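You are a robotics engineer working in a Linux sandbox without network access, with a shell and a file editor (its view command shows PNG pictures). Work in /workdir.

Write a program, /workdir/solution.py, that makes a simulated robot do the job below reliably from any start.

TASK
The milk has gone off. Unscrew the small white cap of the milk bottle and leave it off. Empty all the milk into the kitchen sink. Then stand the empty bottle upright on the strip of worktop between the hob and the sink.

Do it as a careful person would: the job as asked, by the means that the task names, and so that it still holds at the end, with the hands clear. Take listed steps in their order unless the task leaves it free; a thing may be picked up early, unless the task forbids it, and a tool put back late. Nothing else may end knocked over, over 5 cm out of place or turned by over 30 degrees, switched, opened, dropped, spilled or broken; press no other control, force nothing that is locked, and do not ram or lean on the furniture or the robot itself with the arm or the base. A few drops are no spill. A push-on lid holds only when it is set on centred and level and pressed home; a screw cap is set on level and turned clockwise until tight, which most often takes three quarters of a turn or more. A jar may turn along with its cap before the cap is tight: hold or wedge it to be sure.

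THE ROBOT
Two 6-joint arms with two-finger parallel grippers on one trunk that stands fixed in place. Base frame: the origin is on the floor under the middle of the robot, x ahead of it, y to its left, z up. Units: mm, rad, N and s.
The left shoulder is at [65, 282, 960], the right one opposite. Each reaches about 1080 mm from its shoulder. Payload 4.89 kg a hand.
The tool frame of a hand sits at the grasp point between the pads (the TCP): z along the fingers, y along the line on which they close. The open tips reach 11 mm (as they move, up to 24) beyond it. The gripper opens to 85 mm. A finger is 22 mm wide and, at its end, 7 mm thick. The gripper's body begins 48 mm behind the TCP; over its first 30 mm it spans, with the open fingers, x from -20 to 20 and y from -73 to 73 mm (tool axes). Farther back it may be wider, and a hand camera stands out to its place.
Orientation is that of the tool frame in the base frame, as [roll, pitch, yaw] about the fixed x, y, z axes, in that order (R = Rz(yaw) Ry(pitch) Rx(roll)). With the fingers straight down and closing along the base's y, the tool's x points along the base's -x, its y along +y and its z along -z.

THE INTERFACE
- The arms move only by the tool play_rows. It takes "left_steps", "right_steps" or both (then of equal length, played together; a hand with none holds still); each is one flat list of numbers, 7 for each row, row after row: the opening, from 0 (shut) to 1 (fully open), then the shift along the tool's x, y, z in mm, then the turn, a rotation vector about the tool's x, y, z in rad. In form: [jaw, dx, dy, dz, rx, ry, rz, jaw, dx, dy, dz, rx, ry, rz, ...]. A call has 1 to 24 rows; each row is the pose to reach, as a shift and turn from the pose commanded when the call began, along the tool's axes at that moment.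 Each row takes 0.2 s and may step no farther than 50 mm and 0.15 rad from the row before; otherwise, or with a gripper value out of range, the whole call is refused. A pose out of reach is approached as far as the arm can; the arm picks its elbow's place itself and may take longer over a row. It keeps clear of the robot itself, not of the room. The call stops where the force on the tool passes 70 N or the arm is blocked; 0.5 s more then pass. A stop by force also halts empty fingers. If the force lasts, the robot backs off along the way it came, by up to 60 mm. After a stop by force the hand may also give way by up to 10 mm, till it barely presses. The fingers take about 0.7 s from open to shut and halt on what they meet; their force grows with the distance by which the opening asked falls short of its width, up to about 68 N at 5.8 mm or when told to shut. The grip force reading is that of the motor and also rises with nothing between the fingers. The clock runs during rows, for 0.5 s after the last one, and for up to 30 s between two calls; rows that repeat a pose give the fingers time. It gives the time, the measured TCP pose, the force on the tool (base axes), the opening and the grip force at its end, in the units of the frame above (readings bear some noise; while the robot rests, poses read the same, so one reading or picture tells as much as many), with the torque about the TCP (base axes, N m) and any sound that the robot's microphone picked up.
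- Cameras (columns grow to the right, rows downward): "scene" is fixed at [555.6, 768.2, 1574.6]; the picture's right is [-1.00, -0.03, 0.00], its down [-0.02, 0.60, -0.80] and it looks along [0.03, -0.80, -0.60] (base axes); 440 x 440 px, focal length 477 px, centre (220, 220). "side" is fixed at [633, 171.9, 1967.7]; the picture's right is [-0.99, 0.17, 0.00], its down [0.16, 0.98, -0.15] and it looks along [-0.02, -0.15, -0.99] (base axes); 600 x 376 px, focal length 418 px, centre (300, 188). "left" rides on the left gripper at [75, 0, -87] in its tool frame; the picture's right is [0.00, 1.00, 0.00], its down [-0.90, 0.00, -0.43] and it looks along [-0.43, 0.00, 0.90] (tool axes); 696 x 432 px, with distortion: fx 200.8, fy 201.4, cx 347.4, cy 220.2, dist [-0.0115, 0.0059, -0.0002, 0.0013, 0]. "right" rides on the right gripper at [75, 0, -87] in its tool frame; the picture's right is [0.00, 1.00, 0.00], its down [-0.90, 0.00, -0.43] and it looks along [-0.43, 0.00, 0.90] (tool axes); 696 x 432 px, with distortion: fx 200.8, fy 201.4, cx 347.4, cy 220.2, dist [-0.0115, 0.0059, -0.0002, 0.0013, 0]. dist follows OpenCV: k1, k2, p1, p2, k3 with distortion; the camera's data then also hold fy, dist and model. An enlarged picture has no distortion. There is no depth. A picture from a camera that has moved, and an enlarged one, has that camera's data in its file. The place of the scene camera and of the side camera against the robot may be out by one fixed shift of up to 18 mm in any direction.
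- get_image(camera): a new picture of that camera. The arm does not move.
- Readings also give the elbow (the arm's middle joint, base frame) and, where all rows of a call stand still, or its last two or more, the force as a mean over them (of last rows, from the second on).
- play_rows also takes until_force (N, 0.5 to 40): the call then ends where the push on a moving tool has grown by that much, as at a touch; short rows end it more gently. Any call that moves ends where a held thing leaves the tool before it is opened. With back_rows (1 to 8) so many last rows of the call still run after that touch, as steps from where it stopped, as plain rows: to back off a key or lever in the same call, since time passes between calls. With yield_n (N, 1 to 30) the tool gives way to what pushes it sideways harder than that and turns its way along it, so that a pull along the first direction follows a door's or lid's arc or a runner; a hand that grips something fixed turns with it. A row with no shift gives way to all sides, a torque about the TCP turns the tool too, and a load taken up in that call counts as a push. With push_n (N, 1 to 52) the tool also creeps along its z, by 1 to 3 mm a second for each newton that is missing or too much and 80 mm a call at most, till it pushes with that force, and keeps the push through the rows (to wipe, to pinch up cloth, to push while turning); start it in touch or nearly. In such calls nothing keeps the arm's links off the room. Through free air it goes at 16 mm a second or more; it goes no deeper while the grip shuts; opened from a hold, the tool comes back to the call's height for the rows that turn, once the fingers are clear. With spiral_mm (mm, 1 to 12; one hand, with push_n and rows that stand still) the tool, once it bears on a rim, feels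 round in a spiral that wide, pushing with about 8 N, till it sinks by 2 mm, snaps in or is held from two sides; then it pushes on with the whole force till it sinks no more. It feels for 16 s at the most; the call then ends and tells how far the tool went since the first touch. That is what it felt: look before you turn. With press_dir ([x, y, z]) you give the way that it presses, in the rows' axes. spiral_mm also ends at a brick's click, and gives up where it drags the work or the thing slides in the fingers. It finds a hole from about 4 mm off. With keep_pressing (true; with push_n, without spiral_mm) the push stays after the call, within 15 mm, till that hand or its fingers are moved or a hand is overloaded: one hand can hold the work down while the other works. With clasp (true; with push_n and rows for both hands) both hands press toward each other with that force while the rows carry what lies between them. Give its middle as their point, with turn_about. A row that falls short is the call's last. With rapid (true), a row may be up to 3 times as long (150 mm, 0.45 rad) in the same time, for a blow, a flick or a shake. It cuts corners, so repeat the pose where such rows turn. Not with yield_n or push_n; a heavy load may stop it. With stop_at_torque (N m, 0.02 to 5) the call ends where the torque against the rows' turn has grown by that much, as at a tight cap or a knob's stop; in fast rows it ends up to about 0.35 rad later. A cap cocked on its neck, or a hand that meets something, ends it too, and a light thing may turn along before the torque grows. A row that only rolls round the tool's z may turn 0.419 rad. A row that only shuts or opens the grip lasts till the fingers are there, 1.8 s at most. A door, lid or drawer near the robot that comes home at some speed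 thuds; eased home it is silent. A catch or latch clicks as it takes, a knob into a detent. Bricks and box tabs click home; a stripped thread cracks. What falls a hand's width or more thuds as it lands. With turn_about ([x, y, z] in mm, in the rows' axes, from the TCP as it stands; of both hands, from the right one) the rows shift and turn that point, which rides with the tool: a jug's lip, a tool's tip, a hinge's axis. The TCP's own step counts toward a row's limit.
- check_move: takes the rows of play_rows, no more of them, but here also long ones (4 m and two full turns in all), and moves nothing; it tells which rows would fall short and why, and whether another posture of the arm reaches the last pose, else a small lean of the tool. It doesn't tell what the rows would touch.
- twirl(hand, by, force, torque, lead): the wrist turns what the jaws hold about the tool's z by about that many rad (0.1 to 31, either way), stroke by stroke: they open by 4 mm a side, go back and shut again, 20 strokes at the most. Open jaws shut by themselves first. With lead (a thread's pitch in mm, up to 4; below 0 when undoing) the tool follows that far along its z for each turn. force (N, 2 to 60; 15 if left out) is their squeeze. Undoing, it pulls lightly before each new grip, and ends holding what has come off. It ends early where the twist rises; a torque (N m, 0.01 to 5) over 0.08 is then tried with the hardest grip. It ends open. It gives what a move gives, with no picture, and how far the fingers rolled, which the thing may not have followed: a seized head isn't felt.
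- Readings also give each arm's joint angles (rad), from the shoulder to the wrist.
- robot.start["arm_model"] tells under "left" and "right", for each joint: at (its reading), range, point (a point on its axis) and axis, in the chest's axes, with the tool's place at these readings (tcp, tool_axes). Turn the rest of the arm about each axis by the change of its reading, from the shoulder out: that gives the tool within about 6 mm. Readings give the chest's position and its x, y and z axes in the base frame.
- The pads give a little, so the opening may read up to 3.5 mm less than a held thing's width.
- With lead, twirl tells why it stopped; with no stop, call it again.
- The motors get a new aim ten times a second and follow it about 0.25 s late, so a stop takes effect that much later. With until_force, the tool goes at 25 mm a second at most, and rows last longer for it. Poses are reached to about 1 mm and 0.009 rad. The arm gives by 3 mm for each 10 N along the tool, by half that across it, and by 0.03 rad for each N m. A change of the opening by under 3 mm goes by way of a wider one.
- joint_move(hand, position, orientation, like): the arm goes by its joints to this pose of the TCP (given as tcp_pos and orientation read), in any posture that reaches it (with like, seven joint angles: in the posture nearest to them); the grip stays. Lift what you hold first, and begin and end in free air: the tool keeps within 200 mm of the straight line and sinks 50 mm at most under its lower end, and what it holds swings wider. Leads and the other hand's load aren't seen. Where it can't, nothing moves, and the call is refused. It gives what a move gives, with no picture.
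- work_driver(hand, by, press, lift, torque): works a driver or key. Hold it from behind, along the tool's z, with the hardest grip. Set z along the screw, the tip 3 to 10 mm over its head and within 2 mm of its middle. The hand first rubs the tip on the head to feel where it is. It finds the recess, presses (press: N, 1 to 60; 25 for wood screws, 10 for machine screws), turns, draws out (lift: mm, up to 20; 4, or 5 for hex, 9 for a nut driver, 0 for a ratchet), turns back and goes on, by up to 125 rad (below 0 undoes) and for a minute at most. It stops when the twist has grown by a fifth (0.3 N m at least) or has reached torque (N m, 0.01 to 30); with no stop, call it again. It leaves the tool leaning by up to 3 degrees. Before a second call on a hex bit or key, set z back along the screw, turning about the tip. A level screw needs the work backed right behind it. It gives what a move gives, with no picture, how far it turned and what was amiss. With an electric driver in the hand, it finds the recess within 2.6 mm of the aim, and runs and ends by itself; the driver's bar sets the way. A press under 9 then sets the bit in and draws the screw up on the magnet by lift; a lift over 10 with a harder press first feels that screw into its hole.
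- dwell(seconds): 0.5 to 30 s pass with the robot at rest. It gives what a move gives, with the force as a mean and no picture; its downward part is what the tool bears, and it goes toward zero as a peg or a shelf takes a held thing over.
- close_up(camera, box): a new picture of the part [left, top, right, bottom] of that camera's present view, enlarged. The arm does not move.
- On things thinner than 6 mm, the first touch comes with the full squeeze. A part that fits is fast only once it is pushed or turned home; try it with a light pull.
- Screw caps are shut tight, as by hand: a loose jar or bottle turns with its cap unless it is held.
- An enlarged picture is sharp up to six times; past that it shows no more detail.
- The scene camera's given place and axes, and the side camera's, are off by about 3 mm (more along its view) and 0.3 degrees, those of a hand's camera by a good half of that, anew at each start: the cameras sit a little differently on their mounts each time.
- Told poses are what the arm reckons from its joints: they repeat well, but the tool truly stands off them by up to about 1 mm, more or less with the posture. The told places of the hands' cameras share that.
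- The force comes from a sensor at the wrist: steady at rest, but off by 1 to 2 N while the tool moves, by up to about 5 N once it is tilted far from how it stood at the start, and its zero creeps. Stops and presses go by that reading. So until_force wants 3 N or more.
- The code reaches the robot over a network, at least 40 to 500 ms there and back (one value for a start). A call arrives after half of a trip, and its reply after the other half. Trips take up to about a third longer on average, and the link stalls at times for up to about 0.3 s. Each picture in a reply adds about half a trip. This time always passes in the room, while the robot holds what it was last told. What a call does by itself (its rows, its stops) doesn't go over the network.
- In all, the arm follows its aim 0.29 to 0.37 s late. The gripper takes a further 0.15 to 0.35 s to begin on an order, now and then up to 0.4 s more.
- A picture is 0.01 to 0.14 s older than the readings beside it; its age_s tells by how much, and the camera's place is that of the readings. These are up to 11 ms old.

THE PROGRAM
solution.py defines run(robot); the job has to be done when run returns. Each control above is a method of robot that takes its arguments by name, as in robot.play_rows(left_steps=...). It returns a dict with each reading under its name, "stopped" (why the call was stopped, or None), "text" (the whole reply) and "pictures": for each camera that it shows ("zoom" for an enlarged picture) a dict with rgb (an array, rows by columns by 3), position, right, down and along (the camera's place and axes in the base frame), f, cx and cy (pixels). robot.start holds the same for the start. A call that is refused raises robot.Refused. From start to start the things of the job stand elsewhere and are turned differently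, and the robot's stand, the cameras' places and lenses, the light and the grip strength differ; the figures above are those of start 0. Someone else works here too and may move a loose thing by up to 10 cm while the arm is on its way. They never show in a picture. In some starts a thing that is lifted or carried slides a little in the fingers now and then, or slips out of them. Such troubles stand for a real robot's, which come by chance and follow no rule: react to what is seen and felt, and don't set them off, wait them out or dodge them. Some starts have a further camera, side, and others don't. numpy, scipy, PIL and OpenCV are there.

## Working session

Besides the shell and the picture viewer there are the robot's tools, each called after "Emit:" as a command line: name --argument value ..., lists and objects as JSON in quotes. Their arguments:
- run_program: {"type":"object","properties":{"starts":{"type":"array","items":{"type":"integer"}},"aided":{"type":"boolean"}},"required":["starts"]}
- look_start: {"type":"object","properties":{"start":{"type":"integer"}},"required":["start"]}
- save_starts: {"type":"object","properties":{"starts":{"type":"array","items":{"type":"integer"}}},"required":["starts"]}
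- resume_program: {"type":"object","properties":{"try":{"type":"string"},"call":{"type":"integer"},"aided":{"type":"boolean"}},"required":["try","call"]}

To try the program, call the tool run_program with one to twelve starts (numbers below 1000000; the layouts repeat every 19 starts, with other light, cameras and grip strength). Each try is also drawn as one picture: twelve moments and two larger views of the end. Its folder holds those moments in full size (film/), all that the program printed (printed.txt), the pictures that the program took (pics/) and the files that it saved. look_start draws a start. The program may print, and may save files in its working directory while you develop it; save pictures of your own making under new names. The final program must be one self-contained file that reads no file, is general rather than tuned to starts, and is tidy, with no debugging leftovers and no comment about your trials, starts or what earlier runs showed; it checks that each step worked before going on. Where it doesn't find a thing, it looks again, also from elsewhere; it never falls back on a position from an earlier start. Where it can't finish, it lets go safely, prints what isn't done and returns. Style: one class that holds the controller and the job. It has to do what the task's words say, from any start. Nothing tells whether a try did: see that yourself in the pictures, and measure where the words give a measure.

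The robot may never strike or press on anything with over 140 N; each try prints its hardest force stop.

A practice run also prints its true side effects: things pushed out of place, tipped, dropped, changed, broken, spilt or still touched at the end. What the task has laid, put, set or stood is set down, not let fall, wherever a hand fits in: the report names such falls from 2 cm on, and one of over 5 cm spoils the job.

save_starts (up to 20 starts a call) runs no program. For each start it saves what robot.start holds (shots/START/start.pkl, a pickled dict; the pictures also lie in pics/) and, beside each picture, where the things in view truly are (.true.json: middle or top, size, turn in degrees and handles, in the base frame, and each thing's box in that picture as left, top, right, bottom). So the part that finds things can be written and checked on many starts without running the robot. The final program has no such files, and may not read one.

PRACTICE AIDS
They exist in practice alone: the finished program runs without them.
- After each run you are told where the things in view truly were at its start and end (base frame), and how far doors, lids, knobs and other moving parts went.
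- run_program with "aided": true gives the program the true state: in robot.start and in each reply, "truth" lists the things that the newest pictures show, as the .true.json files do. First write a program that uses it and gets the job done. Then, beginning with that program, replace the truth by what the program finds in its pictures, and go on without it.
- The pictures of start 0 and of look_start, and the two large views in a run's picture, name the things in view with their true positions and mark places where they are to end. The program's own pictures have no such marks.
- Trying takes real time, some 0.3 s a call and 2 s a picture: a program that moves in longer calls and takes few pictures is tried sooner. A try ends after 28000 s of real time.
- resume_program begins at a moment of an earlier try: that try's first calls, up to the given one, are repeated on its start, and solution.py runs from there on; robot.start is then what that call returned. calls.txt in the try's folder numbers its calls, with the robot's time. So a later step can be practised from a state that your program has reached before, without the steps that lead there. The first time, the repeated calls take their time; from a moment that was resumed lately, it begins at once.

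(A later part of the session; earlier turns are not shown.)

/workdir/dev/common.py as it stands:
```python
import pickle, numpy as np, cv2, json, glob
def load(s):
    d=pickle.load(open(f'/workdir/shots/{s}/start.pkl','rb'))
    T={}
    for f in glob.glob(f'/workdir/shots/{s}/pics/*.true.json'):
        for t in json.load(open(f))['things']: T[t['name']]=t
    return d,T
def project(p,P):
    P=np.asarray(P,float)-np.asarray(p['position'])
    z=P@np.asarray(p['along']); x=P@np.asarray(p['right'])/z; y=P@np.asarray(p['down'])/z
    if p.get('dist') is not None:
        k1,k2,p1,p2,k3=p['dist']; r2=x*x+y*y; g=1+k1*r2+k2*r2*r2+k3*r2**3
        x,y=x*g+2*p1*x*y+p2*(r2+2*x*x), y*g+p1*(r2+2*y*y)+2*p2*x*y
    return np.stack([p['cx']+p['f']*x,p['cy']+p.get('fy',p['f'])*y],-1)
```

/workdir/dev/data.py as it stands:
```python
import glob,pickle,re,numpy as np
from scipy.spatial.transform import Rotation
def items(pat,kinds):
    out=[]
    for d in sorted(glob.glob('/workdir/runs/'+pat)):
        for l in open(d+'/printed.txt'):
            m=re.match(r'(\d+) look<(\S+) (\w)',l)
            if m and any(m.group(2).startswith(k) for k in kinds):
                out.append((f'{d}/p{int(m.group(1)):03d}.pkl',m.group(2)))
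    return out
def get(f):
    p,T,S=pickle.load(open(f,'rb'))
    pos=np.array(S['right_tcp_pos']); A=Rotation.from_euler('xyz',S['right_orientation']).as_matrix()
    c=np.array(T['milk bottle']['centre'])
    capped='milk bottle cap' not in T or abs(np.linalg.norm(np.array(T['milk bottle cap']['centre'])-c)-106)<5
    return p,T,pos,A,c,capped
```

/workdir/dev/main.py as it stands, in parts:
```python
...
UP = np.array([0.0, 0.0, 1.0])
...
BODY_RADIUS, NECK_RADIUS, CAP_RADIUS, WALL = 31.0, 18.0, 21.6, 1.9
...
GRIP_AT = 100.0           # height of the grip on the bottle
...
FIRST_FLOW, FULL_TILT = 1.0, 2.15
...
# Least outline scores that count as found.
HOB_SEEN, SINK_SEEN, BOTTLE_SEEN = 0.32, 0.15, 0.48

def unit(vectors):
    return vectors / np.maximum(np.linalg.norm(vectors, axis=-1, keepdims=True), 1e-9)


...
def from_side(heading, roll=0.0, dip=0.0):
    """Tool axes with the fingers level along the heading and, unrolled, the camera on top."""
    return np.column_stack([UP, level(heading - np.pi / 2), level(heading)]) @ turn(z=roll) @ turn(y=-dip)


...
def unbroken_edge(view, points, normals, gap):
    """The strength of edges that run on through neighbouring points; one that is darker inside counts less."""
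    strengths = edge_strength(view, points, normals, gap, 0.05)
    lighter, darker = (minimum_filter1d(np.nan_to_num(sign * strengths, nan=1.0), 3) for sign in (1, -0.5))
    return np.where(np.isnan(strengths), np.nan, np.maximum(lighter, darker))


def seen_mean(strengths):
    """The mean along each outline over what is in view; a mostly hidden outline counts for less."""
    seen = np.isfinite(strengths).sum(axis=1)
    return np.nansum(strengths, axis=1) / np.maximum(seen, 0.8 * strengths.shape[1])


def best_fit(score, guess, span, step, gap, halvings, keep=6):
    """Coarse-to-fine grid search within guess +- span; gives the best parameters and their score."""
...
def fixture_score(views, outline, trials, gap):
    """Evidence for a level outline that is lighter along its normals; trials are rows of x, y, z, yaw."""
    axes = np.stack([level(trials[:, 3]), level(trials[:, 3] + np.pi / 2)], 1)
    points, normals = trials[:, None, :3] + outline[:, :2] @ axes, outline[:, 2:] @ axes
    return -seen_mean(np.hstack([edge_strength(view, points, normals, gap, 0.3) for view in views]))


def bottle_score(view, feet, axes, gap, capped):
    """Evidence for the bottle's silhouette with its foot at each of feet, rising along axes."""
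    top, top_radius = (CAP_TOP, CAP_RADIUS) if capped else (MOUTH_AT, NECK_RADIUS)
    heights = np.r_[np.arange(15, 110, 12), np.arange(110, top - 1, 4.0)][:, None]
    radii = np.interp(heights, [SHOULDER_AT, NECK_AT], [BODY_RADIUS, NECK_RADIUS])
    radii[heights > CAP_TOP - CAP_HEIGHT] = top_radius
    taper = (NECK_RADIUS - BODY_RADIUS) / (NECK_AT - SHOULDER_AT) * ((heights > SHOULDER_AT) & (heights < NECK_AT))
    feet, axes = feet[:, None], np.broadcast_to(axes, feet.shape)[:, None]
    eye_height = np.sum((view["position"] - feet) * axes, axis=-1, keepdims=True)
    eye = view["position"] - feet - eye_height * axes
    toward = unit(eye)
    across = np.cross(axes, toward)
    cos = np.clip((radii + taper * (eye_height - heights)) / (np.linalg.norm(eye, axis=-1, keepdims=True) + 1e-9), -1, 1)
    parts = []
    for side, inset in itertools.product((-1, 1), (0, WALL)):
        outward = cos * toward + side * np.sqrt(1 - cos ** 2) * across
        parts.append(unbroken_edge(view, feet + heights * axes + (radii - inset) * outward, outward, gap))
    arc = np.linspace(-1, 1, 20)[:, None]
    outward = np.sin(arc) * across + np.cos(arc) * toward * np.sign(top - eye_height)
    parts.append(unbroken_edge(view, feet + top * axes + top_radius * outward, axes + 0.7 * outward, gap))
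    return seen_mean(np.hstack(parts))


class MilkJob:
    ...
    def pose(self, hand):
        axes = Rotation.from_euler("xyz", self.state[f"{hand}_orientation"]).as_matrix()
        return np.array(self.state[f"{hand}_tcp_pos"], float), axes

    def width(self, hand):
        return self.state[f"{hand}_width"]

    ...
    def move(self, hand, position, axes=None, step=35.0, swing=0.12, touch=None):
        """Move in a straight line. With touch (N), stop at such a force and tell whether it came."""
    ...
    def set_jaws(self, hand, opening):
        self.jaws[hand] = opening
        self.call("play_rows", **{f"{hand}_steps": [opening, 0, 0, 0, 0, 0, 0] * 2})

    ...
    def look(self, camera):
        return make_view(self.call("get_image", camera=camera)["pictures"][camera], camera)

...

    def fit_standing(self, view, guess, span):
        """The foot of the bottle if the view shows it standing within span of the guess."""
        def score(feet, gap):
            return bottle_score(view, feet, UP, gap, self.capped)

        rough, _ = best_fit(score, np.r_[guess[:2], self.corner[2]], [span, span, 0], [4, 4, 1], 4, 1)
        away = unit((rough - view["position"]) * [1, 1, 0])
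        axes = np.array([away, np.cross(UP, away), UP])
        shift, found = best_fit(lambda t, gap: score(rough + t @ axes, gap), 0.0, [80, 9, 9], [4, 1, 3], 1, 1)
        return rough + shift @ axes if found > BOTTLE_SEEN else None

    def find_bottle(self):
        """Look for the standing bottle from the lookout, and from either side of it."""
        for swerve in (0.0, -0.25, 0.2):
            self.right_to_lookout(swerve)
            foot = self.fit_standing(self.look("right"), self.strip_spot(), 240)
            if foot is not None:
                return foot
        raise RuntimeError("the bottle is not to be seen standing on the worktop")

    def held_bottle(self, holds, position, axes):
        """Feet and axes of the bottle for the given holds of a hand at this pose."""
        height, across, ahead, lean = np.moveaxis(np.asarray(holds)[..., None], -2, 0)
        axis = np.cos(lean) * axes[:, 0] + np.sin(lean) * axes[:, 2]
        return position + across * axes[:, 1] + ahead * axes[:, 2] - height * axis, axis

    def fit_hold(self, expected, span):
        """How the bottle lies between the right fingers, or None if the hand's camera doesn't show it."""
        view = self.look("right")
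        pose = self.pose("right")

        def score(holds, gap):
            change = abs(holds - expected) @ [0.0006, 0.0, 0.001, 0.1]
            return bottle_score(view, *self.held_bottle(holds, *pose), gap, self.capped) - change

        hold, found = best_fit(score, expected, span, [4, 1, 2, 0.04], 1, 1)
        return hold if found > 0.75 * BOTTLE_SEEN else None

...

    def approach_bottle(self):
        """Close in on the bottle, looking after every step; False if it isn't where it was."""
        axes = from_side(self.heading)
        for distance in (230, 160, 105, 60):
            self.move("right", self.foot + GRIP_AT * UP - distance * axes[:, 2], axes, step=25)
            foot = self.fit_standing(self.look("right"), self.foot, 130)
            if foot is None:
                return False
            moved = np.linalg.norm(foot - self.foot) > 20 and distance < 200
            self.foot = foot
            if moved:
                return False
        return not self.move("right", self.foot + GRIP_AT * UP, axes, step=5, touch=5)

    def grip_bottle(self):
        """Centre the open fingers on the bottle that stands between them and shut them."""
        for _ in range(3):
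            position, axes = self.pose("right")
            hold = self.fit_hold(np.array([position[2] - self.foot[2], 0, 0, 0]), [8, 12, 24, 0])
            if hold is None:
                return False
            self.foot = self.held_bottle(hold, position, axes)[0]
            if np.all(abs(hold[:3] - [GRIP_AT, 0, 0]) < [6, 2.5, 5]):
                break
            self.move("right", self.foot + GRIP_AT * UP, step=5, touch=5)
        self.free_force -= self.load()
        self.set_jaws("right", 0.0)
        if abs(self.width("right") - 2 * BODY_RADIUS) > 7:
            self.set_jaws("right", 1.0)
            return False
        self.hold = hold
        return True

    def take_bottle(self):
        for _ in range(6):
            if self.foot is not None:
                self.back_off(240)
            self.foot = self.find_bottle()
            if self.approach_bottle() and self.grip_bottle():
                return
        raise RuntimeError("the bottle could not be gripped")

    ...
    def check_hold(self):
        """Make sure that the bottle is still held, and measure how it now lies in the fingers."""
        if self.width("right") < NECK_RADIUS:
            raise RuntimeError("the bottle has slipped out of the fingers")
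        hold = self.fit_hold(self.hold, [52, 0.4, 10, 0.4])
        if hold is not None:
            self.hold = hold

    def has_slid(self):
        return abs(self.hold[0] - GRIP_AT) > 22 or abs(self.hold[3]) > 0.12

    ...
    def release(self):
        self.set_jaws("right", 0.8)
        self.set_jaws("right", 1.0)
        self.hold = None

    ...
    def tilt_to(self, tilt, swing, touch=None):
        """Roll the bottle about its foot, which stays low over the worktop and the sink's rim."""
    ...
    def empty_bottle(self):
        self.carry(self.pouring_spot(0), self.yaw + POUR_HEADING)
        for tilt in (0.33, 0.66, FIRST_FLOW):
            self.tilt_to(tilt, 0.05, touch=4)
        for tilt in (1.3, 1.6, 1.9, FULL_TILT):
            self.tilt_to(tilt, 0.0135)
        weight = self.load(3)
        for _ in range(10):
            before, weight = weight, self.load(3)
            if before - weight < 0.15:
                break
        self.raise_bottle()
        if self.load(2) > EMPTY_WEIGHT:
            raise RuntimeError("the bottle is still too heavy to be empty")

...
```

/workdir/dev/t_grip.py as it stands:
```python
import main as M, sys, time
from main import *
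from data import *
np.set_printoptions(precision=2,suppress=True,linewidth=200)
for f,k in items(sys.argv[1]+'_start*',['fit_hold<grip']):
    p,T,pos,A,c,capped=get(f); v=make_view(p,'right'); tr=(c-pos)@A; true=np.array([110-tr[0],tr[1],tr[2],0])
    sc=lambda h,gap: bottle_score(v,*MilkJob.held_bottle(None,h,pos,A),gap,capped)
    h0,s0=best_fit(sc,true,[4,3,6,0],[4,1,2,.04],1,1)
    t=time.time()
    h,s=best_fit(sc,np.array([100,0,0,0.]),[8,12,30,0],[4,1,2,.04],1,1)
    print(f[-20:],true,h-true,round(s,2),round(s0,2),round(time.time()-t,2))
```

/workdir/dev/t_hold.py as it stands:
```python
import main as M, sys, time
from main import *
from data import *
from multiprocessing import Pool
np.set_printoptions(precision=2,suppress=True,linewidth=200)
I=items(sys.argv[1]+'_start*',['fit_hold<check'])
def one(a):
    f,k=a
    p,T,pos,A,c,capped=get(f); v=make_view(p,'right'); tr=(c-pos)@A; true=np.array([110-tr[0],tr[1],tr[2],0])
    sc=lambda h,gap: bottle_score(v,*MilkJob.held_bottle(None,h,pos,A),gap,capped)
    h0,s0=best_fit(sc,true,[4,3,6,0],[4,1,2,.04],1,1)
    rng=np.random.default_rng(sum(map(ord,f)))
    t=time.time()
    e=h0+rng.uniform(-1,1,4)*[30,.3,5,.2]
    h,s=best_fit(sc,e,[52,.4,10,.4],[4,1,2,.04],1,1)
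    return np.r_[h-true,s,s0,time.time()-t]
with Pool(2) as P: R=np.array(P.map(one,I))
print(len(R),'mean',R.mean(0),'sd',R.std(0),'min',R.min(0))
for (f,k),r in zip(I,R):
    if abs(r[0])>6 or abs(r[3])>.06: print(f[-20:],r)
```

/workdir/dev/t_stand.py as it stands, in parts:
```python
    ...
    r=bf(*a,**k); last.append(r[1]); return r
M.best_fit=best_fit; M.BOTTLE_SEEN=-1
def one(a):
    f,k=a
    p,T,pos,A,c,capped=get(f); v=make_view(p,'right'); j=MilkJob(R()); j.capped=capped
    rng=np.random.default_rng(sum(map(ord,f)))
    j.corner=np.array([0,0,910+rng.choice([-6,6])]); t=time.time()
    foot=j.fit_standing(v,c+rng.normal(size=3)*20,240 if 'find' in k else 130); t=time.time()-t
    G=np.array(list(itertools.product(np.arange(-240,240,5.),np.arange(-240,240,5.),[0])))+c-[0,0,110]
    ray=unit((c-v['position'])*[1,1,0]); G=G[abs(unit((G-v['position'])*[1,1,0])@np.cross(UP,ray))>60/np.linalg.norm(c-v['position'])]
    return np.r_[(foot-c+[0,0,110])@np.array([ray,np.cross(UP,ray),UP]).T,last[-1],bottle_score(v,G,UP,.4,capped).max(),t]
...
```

View /tmp/s.png

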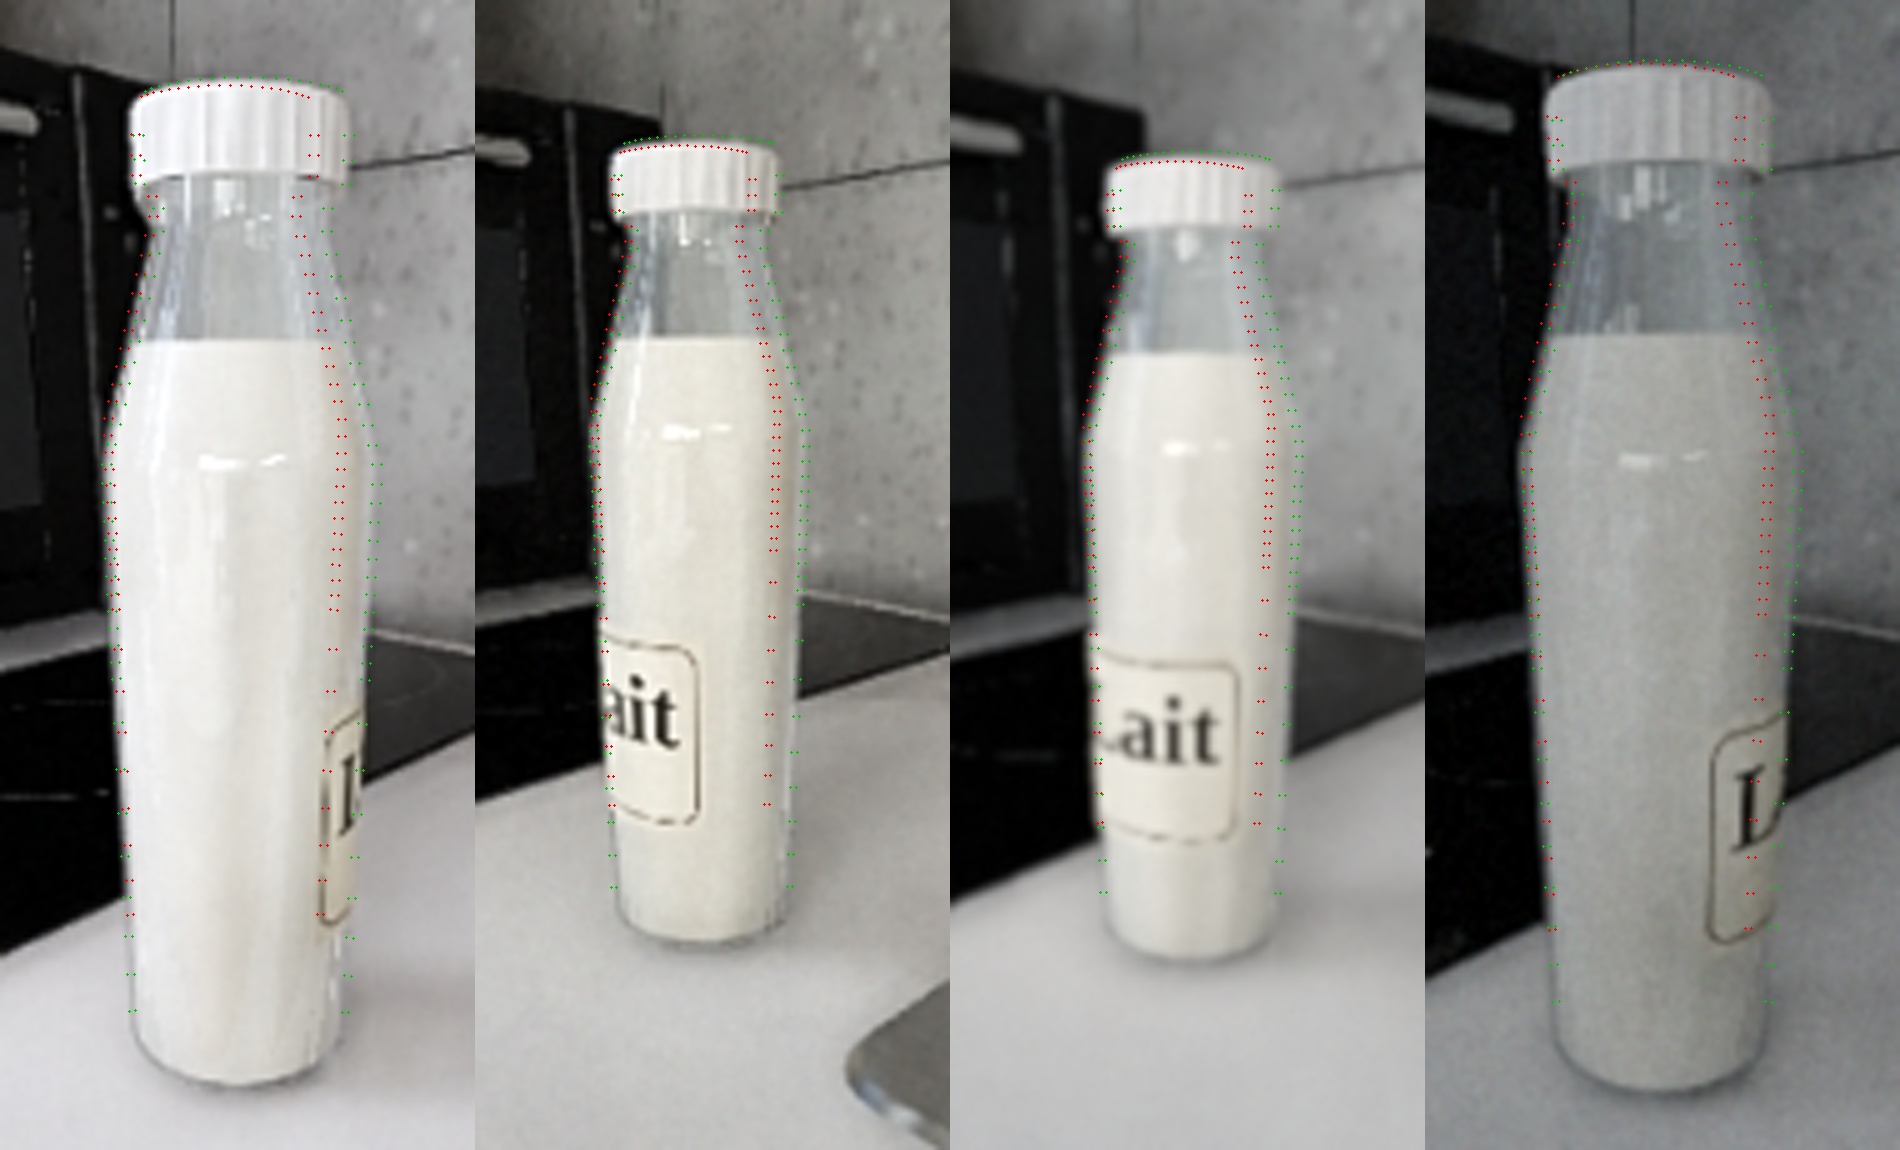

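```bash
cd /workdir/dev && python - <<'EOF'
s=open('main.py').read()
old=s[s.index("    arc = np.linspace(-1, 1, 20)"):s.index("    return seen_mean(np.hstack(parts))")]
new='''    arc = np.linspace(-1.1, 1.1, 30)[:, None]
    for height, radius, way in ((top, top_radius, 1), (0, BODY_RADIUS - WALL, -1)):
        outward = np.sin(arc) * across + np.cos(arc) * toward * np.sign(way * (height - eye_height))
        parts.append(unbroken_edge(view, feet + height * axes + radius * outward, way * axes + 0.7 * outward, gap))
'''
s=s.replace(old,new)
s=s.replace("np.maximum(seen, 0.8 * strengths.shape[1])","np.maximum(seen, least * strengths.shape[1])").replace("def seen_mean(strengths):","def seen_mean(strengths, least):")
s=s.replace("a mostly hidden outline counts for less.","with under that least part in view it counts for less.")
s=s.replace("for view in views]))","for view in views]), 0.8)").replace("seen_mean(np.hstack(parts))","seen_mean(np.hstack(parts), 0.55)")
open('main.py','w').write(s)
EOF
python t_stand.py 009; python t_grip.py 009; python t_hold.py 009
```

```text
find 16 mean [ 8.59 -0.99 -2.44  0.74  0.28  1.01] min [-11.95  -4.76  -6.     0.48   0.22   0.91] max [14.74  2.09  1.5   0.83  0.32  1.16]
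approach 58 mean [ 2.98 -0.34 -0.34  0.61  0.25  0.5 ] min [-12.9   -2.13  -4.5    0.39   0.16   0.43] max [42.74  2.98  6.    0.75  0.45  0.56]
stand 12 mean [ 2.37  0.1  -0.38  0.55  0.26  0.5 ] min [-11.5   -2.28  -4.5    0.47   0.21   0.45] max [51.04  4.17 10.5   0.67  0.34  0.54]
009_start11/p008.pkl find_bot [13.91 -4.76 -4.5   0.82  0.24  1.16]
009_start12/p008.pkl find_bot [12.67 -1.68 -6.    0.78  0.26  0.98]
009_start12/p015.pkl find_bot [12.89 -0.9  -6.    0.78  0.26  0.96]
009_start13/p082.pkl find_bot [-11.95  -0.96   0.     0.48   0.31   1.  ]
009_start13/p086.pkl approach [-8.53 -1.08 -3.    0.45  0.32  0.49]
009_start13/p088.pkl approach [-7.98  0.02 -4.5   0.41  0.36  0.49]
009_start13/p090.pkl approach [-2.01 -0.66 -3.    0.39  0.42  0.51]
009_start17/p010.pkl approach [42.74  2.98  6.    0.63  0.25  0.5 ]
009_start17/p014.pkl approach [ 2.08 -0.75  0.    0.58  0.37  0.5 ]
009_start18/p008.pkl find_bot [14.73 -1.74  0.    0.76  0.25  1.02]
009_start18/p015.pkl find_bot [14.74 -1.65  0.    0.76  0.25  1.06]
009_start19/p083.pkl stand_bo [51.04  4.17 10.5   0.53  0.29  0.49]
009_start20/p084.pkl approach [-12.9   -0.36  -4.5    0.56   0.34   0.49]
009_start20/p088.pkl approach [ 0.2   0.53 -1.5   0.46  0.45  0.49]
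009_start20/p090.pkl approach [ 1.5   1.02 -1.5   0.44  0.42  0.52]
/009_start3/p084.pkl stand_bo [-6.05  0.53 -3.    0.47  0.26  0.49]
/009_start9/p014.pkl approach [ 7.29  2.11 -1.5   0.57  0.43  0.51]
009_start11/p018.pkl [99.38 -1.22 -3.    0.  ] [2.62 1.22 2.   0.  ] 0.59 0.59 0.24
009_start12/p025.pkl [97.8  -0.54 -0.65  0.  ] [2.2  0.04 2.65 0.  ] 0.51 0.51 0.25
009_start13/p018.pkl [99.6  -1.43  1.69  0.  ] [ 0.4   1.93 -3.69  0.  ] 0.51 0.5 0.25
009_start13/p077.pkl [101.4   -0.16 -17.58   0.  ] [ 0.6   1.16 -0.42  0.  ] 0.35 0.35 0.25
009_start13/p092.pkl [97.7  -0.57  1.75  0.  ] [0.3  1.07 0.25 0.  ] 0.5 0.49 0.25
009_start14/p018.pkl [99.1  -0.4  -1.86  0.  ] [ 0.9  -0.1   1.86  0.  ] 0.6 0.59 0.25
009_start17/p018.pkl [99.   -0.65  2.26  0.  ] [ 1.    0.65 -0.26  0.  ] 0.52 0.53 0.25
009_start17/p043.pkl [102.6    0.36   3.25   0.  ] [-0.6   0.64  0.75  0.  ] 0.54 0.52 0.25
009_start18/p071.pkl [105.5   -0.74  -4.43   0.  ] [-3.5   0.24  3.43  0.  ] 0.42 0.46 0.25
009_start18/p073.pkl [102.76   4.45 -15.88   0.  ] [-0.76  0.05  2.88  0.  ] 0.44 0.46 0.26
009_start19/p018.pkl [101.18  -1.28   5.09   0.  ] [-1.18  1.28 -4.09  0.  ] 0.5 0.51 0.25
/009_start2/p018.pkl [100.49   0.62   2.46   0.  ] [-0.49  0.38 -0.46  0.  ] 0.54 0.54 0.27
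009_start20/p018.pkl [97.8  -0.18  0.47  0.  ] [ 2.2  -1.32  0.53  0.  ] 0.5 0.49 0.26
009_start20/p077.pkl [100.8    0.19 -18.03   0.  ] [ 1.2  -0.69  2.03  0.  ] 0.34 0.41 0.25
009_start20/p092.pkl [98.3   0.34  0.28  0.  ] [ 1.7  -0.84  0.72  0.  ] 0.46 0.44 0.25
/009_start3/p018.pkl [98.32 -0.29 -2.78  0.  ] [ 1.68 -0.21  1.78  0.  ] 0.53 0.55 0.24
/009_start7/p018.pkl [102.7    0.03   2.4    0.  ] [-0.7   0.47 -3.4   0.  ] 0.59 0.59 0.23
/009_start9/p018.pkl [99.18  1.31 -4.66  0.  ] [ 0.82 -2.31  5.66  0.  ] 0.55 0.56 0.23
219 mean [ 0.26  0.53  1.13 -0.01  0.48  0.47  0.49] sd [1.94 0.97 2.74 0.03 0.07 0.07 0.04] min [-3.85 -2.65 -5.62 -0.25  0.19  0.21  0.42]
009_start11/p065.pkl [ 0.37  2.42  2.47 -0.09  0.48  0.43  0.49]
009_start13/p063.pkl [ 4.37  1.92 -1.53 -0.09  0.32  0.44  0.53]
009_start18/p091.pkl [ 1.51  0.98 -3.48  0.07  0.39  0.4   0.54]
009_start18/p100.pkl [ 0.66  0.26  7.87 -0.25  0.23  0.21  0.54]
009_start18/p104.pkl [17.14  0.62 11.35 -0.02  0.19  0.29  0.49]
009_start18/p106.pkl [ 1.47  1.22  5.37 -0.1   0.28  0.33  0.58]
009_start18/p108.pkl [ 3.57 -0.15  5.48  0.09  0.25  0.33  0.56]
009_start18/p110.pkl [-0.   -0.14  2.49  0.06  0.27  0.28  0.56]
009_start18/p112.pkl [-1.63  1.42  8.47 -0.07  0.32  0.41  0.53]
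```

```bash
cd /workdir && for s in 11 17; do grep -v '^\s*$' runs/009_start$s/printed.txt | cut -c1-170 | grep -A16 '^35 ' | grep -v '^[0-9]* look'; echo; done; cd dev; python - <<'EOF'
from common import *
for s in range(19):
    d,T=load(s); b=np.array(T['milk bottle']['centre']); g=np.array(T['worktop by the hob']['top'])
    print(s,b[:2],g[:2],int(np.hypot(b[0]-60,b[1]+420)),int(np.hypot(b[0]-60,b[1]-420)),end=' | ')
EOF
```

```text
35 move<lift<carry r 80.6 [736.8, 265.7, 1043.9] [-4.3, 2.2, -8.4] 60.0 78.9 ('tle', [734, 264, 1041], 0)
      fit fit_hold [112.4, 0.5, -2.0, 0.02] 0.71
37 move<lift<carry r 82.4 [736.0, 266.1, 1057.6] [-4.8, 3.3, -8.2] 60.0 78.6 ('tle', [733, 264, 1055], 0)
      fit fit_hold [113.4, 0.5, -2.0, 0.02] 0.71
39 load<lift<carry r 83.8 [736.1, 266.1, 1057.3] [-5.0, 2.8, -8.2] 60.0 78.8 ('tle', [733, 264, 1054], 0)
40 move<carry<empty_bottle r 87.4 [739.1, 195.1, 1059.7] [-4.2, 2.9, -7.1] 60.0 79.2 ('tle', [736, 193, 1057], 0)
      fit fit_hold [112.4, 1.0, -2.0, 0.02] 0.66
42 move<carry<empty_bottle r 91.2 [739.4, 124.8, 1057.3] [-4.4, 2.7, -7.8] 60.0 78.6 ('tle', [736, 124, 1054], 0)
      fit fit_hold [112.4, 0.5, -2.0, 0.02] 0.64
44 move<carry<empty_bottle r 92.4 [740.3, 122.5, 1058.1] [-2.9, 2.7, -7.7] 60.0 78.3 ('tle', [737, 121, 1055], 1)
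      fit fit_hold [112.4, 0.5, -1.0, 0.02] 0.63
46 move<tilt_to<empty_bottle r 95.5 [764.2, 74.5, 1061.0] [-4.2, 2.1, -7.7] 60.0 78.7 ('tle', [760, 74, 1058], 19)

35 move<lift<carry r 81.8 [675.6, 209.6, 1038.9] [-3.7, 2.4, -3.0] 59.6 74.1 ('tle', [680, 214, 1025], 0)
      fit fit_hold [124.5, 1.0, 5.0, 0.02] 0.63
37 load<set_down<regrip r 83.2 [675.7, 209.6, 1038.8] [-3.8, 2.5, -2.7] 59.6 74.0 ('tle', [680, 214, 1025], 0)
38 move<set_down<regrip r 85.1 [675.9, 209.6, 1034.2] [-3.9, 2.5, 3.9] 59.6 73.8 ('tle', [680, 214, 1020], 0)
   !! ['stopped in row 7 (right hand): the force on the tool changed by as much as was asked; the commanded pose now l']
39 load<set_down<regrip r 86.2 [675.9, 209.6, 1034.2] [-3.3, 2.7, 4.1] 59.6 74.0 ('tle', [680, 214, 1020], 0)
40 set_jaws<release<regrip r 88.2 [675.9, 209.6, 1034.2] [-3.4, 2.4, 3.7] 68.0 0.0 ('tle', [680, 214, 1020], 0)
41 set_jaws<release<regrip r 89.8 [675.9, 209.6, 1034.2] [-3.5, 2.3, 4.1] 85.2 0.0 ('tle', [680, 214, 1020], 0)
42 move<regrip<lift r 91.1 [677.5, 211.9, 1012.6] [-3.8, 2.9, 4.3] 85.2 0.1 ('tle', [680, 214, 1020], 0)
      fit fit_hold [100.1, 1.0, 3.0, 0.0] 0.61
44 load<grip_bottle<regrip r 92.4 [677.5, 211.8, 1012.4] [-3.5, 2.9, 4.3] 85.2 0.2 ('tle', [680, 214, 1020], 0)
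45 set_jaws<grip_bottle<regrip r 94.8 [677.7, 211.7, 1012.5] [-3.9, 2.7, 4.1] 59.6 71.7 ('tle', [680, 214, 1020], 0)
46 move<lift<carry r 97.2 [678.0, 211.6, 1042.4] [-3.3, 2.6, -2.5] 59.6 71.8 ('tle', [680, 214, 1050], 0)
      fit fit_hold [101.1, 0.0, 4.0, -0.02] 0.62

0 [677. 290.] [730. 250.] 940 630 | 1 [730. 266.] [780. 250.] 958 687 | 2 [702. 255.] [780. 250.] 931 662 | 3 [707. 259.] [780. 200.] 937 666 | 4 [732. 216.] [780. 250.] 925 702 | 5 [711. 256.] [780. 250.] 938 671 | 6 [684. 200.] [730. 250.] 879 661 | 7 [724. 265.] [780. 200.] 954 681 | 8 [756. 223.] [830. 250.] 947 723 | 9 [711. 244.] [780. 300.] 929 674 | 10 [674. 327.] [730. 300.] 966 621 | 11 [733. 265.] [780. 200.] 960 690 | 12 [701. 228.] [780. 200.] 911 669 | 13 [730. 216.] [780. 200.] 923 700 | 14 [729. 253.] [780. 250.] 948 689 | 15 [737. 222.] [780. 300.] 933 705 | 16 [764. 152.] [830. 200.] 907 753 | 17 [677. 212.] [730. 250.] 883 651 | 18 [732. 229.] [780. 200.] 934 698 | 
```

```bash
cd /workdir/dev && python - <<'EOF'
s=open('main.py').read()
old=s[s.index("    def fit_standing"):s.index("    def find_bottle")]
new='''    def fit_standing(self, view, guess, span):
        """The foot of the bottle if the view shows it standing within span of the guess, which wins a near tie."""
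        def score(feet, gap):
            change = np.minimum(0.002 * np.linalg.norm(feet - guess, axis=1), 0.06)
            return bottle_score(view, feet, UP, gap, self.capped) - change

        rough, _ = best_fit(score, guess, [span, span, 0], [4, 4, 1], 4, 1)
        away = unit((rough - view["position"]) * [1, 1, 0])
        axes = np.array([away, np.cross(UP, away), UP])
        shift, found = best_fit(lambda t, gap: score(rough + t @ axes, gap), 0.0, [80, 9, 9], [4, 1, 3], 1, 1)
        return rough + shift @ axes if found > STANDING_SEEN else None

'''
s=s.replace(old,new)
s=s.replace("HOB_SEEN, SINK_SEEN, BOTTLE_SEEN = 0.32, 0.15, 0.48","HOB_SEEN, SINK_SEEN, STANDING_SEEN, HELD_SEEN = 0.32, 0.15, 0.34, 0.27")
s=s.replace("found > 0.75 * BOTTLE_SEEN","found > HELD_SEEN")
s=s.replace("change = abs(holds - expected) @ [0.0006, 0.0, 0.001, 0.1]","change = np.minimum(abs(holds - expected) @ [0.002, 0.0, 0.002, 0.3], 0.06)")
old=s[s.index("    def approach_bottle"):s.index("    def take_bottle")]
new='''    def approach_bottle(self):
        """Close in on the bottle, looking after every step; False if it is lost or has come too near."""
        axes = from_side(self.heading)
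        for distance in (230, 160, 105, 62, 62, 62):
            self.move("right", self.foot + GRIP_AT * UP - distance * axes[:, 2], axes, step=25)
            before, foot = self.foot, self.fit_standing(self.look("right"), self.foot, 130)
            if foot is None:
                return False
            self.foot = foot
            if distance < 70 and np.linalg.norm(foot - before) < 8:
                return not self.move("right", foot + GRIP_AT * UP, axes, step=5, touch=5)
            if (foot - self.pose("right")[0]) @ axes[:, 2] < 50:
                return False
        return False

    def grip_bottle(self):
        """Centre the open fingers on the bottle that stands between them and shut them."""
        for _ in range(4):
            position, axes = self.pose("right")
            hold = self.fit_hold(np.array([position[2] - self.foot[2], 0, 0, 0]), [8, 12, 30, 0])
            if hold is None:
                return False
            self.foot = self.held_bottle(hold, position, axes)[0]
            if np.all(abs(hold[:3] - [GRIP_AT, 0, 0]) < [6, 2.5, 5]):
                break
            self.move("right", self.foot + GRIP_AT * UP, step=5, touch=5)
        else:
            return False
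        self.free_force -= self.load()
        self.set_jaws("right", 0.0)
        if abs(self.width("right") - 2 * BODY_RADIUS) < 7:
            self.hold = self.fit_hold(hold * [1, 0, 1, 1], [4, 4, 6, 0])
        if self.hold is None:
            self.release()
        return self.hold is not None

'''
s=s.replace(old,new)
s=s.replace("self.fit_hold(self.hold, [52, 0.4, 10, 0.4])","self.fit_hold(self.hold, [52, 0, 10, 0.4])")
s=s.replace('''        for tilt in (0.33, 0.66, FIRST_FLOW):
            self.tilt_to(tilt, 0.05, touch=4)
        for tilt in (1.3, 1.6, 1.9, FULL_TILT):
            self.tilt_to(tilt, 0.0135)
''','''        for tilt in (0.33, 0.66, FIRST_FLOW, 1.3, 1.6, 1.9, FULL_TILT):
            if self.has_slid():
                raise RuntimeError("the bottle has slid in the fingers")
            if tilt <= FIRST_FLOW:
                self.tilt_to(tilt, 0.05, touch=4)
            else:
                self.tilt_to(tilt, 0.0135)
''')
open('main.py','w').write(s)
EOF
sed -i 's/M.BOTTLE_SEEN=-1/M.STANDING_SEEN=-1/; s/foot=j.fit_standing(v,c+rng.normal(size=3)\*20,/foot=j.fit_standing(v,np.r_[c[:2]+rng.normal(size=2)*(50 if "find" in k else 8),910+rng.choice([-6,6] if "find" in k else [-3,3])],/' t_stand.py; python t_stand.py 009 | head -20; cat main.py debug_tail.py > ../solution.py
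```

```text
find 16 mean [ 7.85 -0.97 -2.06  0.68  0.28  1.05] min [-12.37  -4.37  -6.     0.42   0.22   0.9 ] max [15.5   2.45  4.5   0.77  0.32  1.18]
approach 58 mean [ 2.36 -0.42 -0.28  0.58  0.25  0.52] min [-12.68  -2.32  -4.5    0.35   0.16   0.47] max [7.87 2.1  3.   0.72 0.45 0.59]
stand 12 mean [-2.4  -0.27 -1.12  0.52  0.26  0.52] min [-10.44  -1.82  -4.5    0.46   0.21   0.48] max [2.2  2.4  3.   0.66 0.34 0.54]
009_start12/p015.pkl find_bot [13.05 -0.93 -6.    0.72  0.26  1.09]
009_start13/p082.pkl find_bot [-12.37  -1.11   0.     0.42   0.31   1.11]
009_start13/p084.pkl approach [-7.71 -0.43 -3.    0.46  0.28  0.52]
009_start13/p086.pkl approach [-0.43 -0.95 -1.5   0.4   0.32  0.53]
009_start13/p088.pkl approach [-7.95 -0.29 -4.5   0.38  0.36  0.55]
009_start13/p090.pkl approach [-0.99 -0.97 -1.5   0.35  0.42  0.54]
009_start13/p108.pkl stand_bo [-1.34 -0.17 -1.5   0.46  0.21  0.52]
009_start17/p014.pkl approach [ 3.2  -0.46  0.    0.52  0.37  0.51]
009_start18/p008.pkl find_bot [15.22 -2.06  0.    0.7   0.25  0.9 ]
009_start20/p082.pkl find_bot [ 0.1  -1.7  -1.5   0.44  0.3   1.08]
009_start20/p084.pkl approach [-12.68  -0.38  -4.5    0.54   0.34   0.5 ]
009_start20/p088.pkl approach [ 0.58  0.86 -1.5   0.41  0.45  0.5 ]
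009_start20/p090.pkl approach [ 1.18  0.68 -1.5   0.41  0.42  0.51]
/009_start3/p084.pkl stand_bo [-5.16  0.42 -3.    0.46  0.26  0.52]
/009_start9/p008.pkl find_bot [15.5   2.45 -6.    0.63  0.32  1.07]
/009_start9/p014.pkl approach [ 6.16  1.81 -1.5   0.55  0.43  0.5 ]
```

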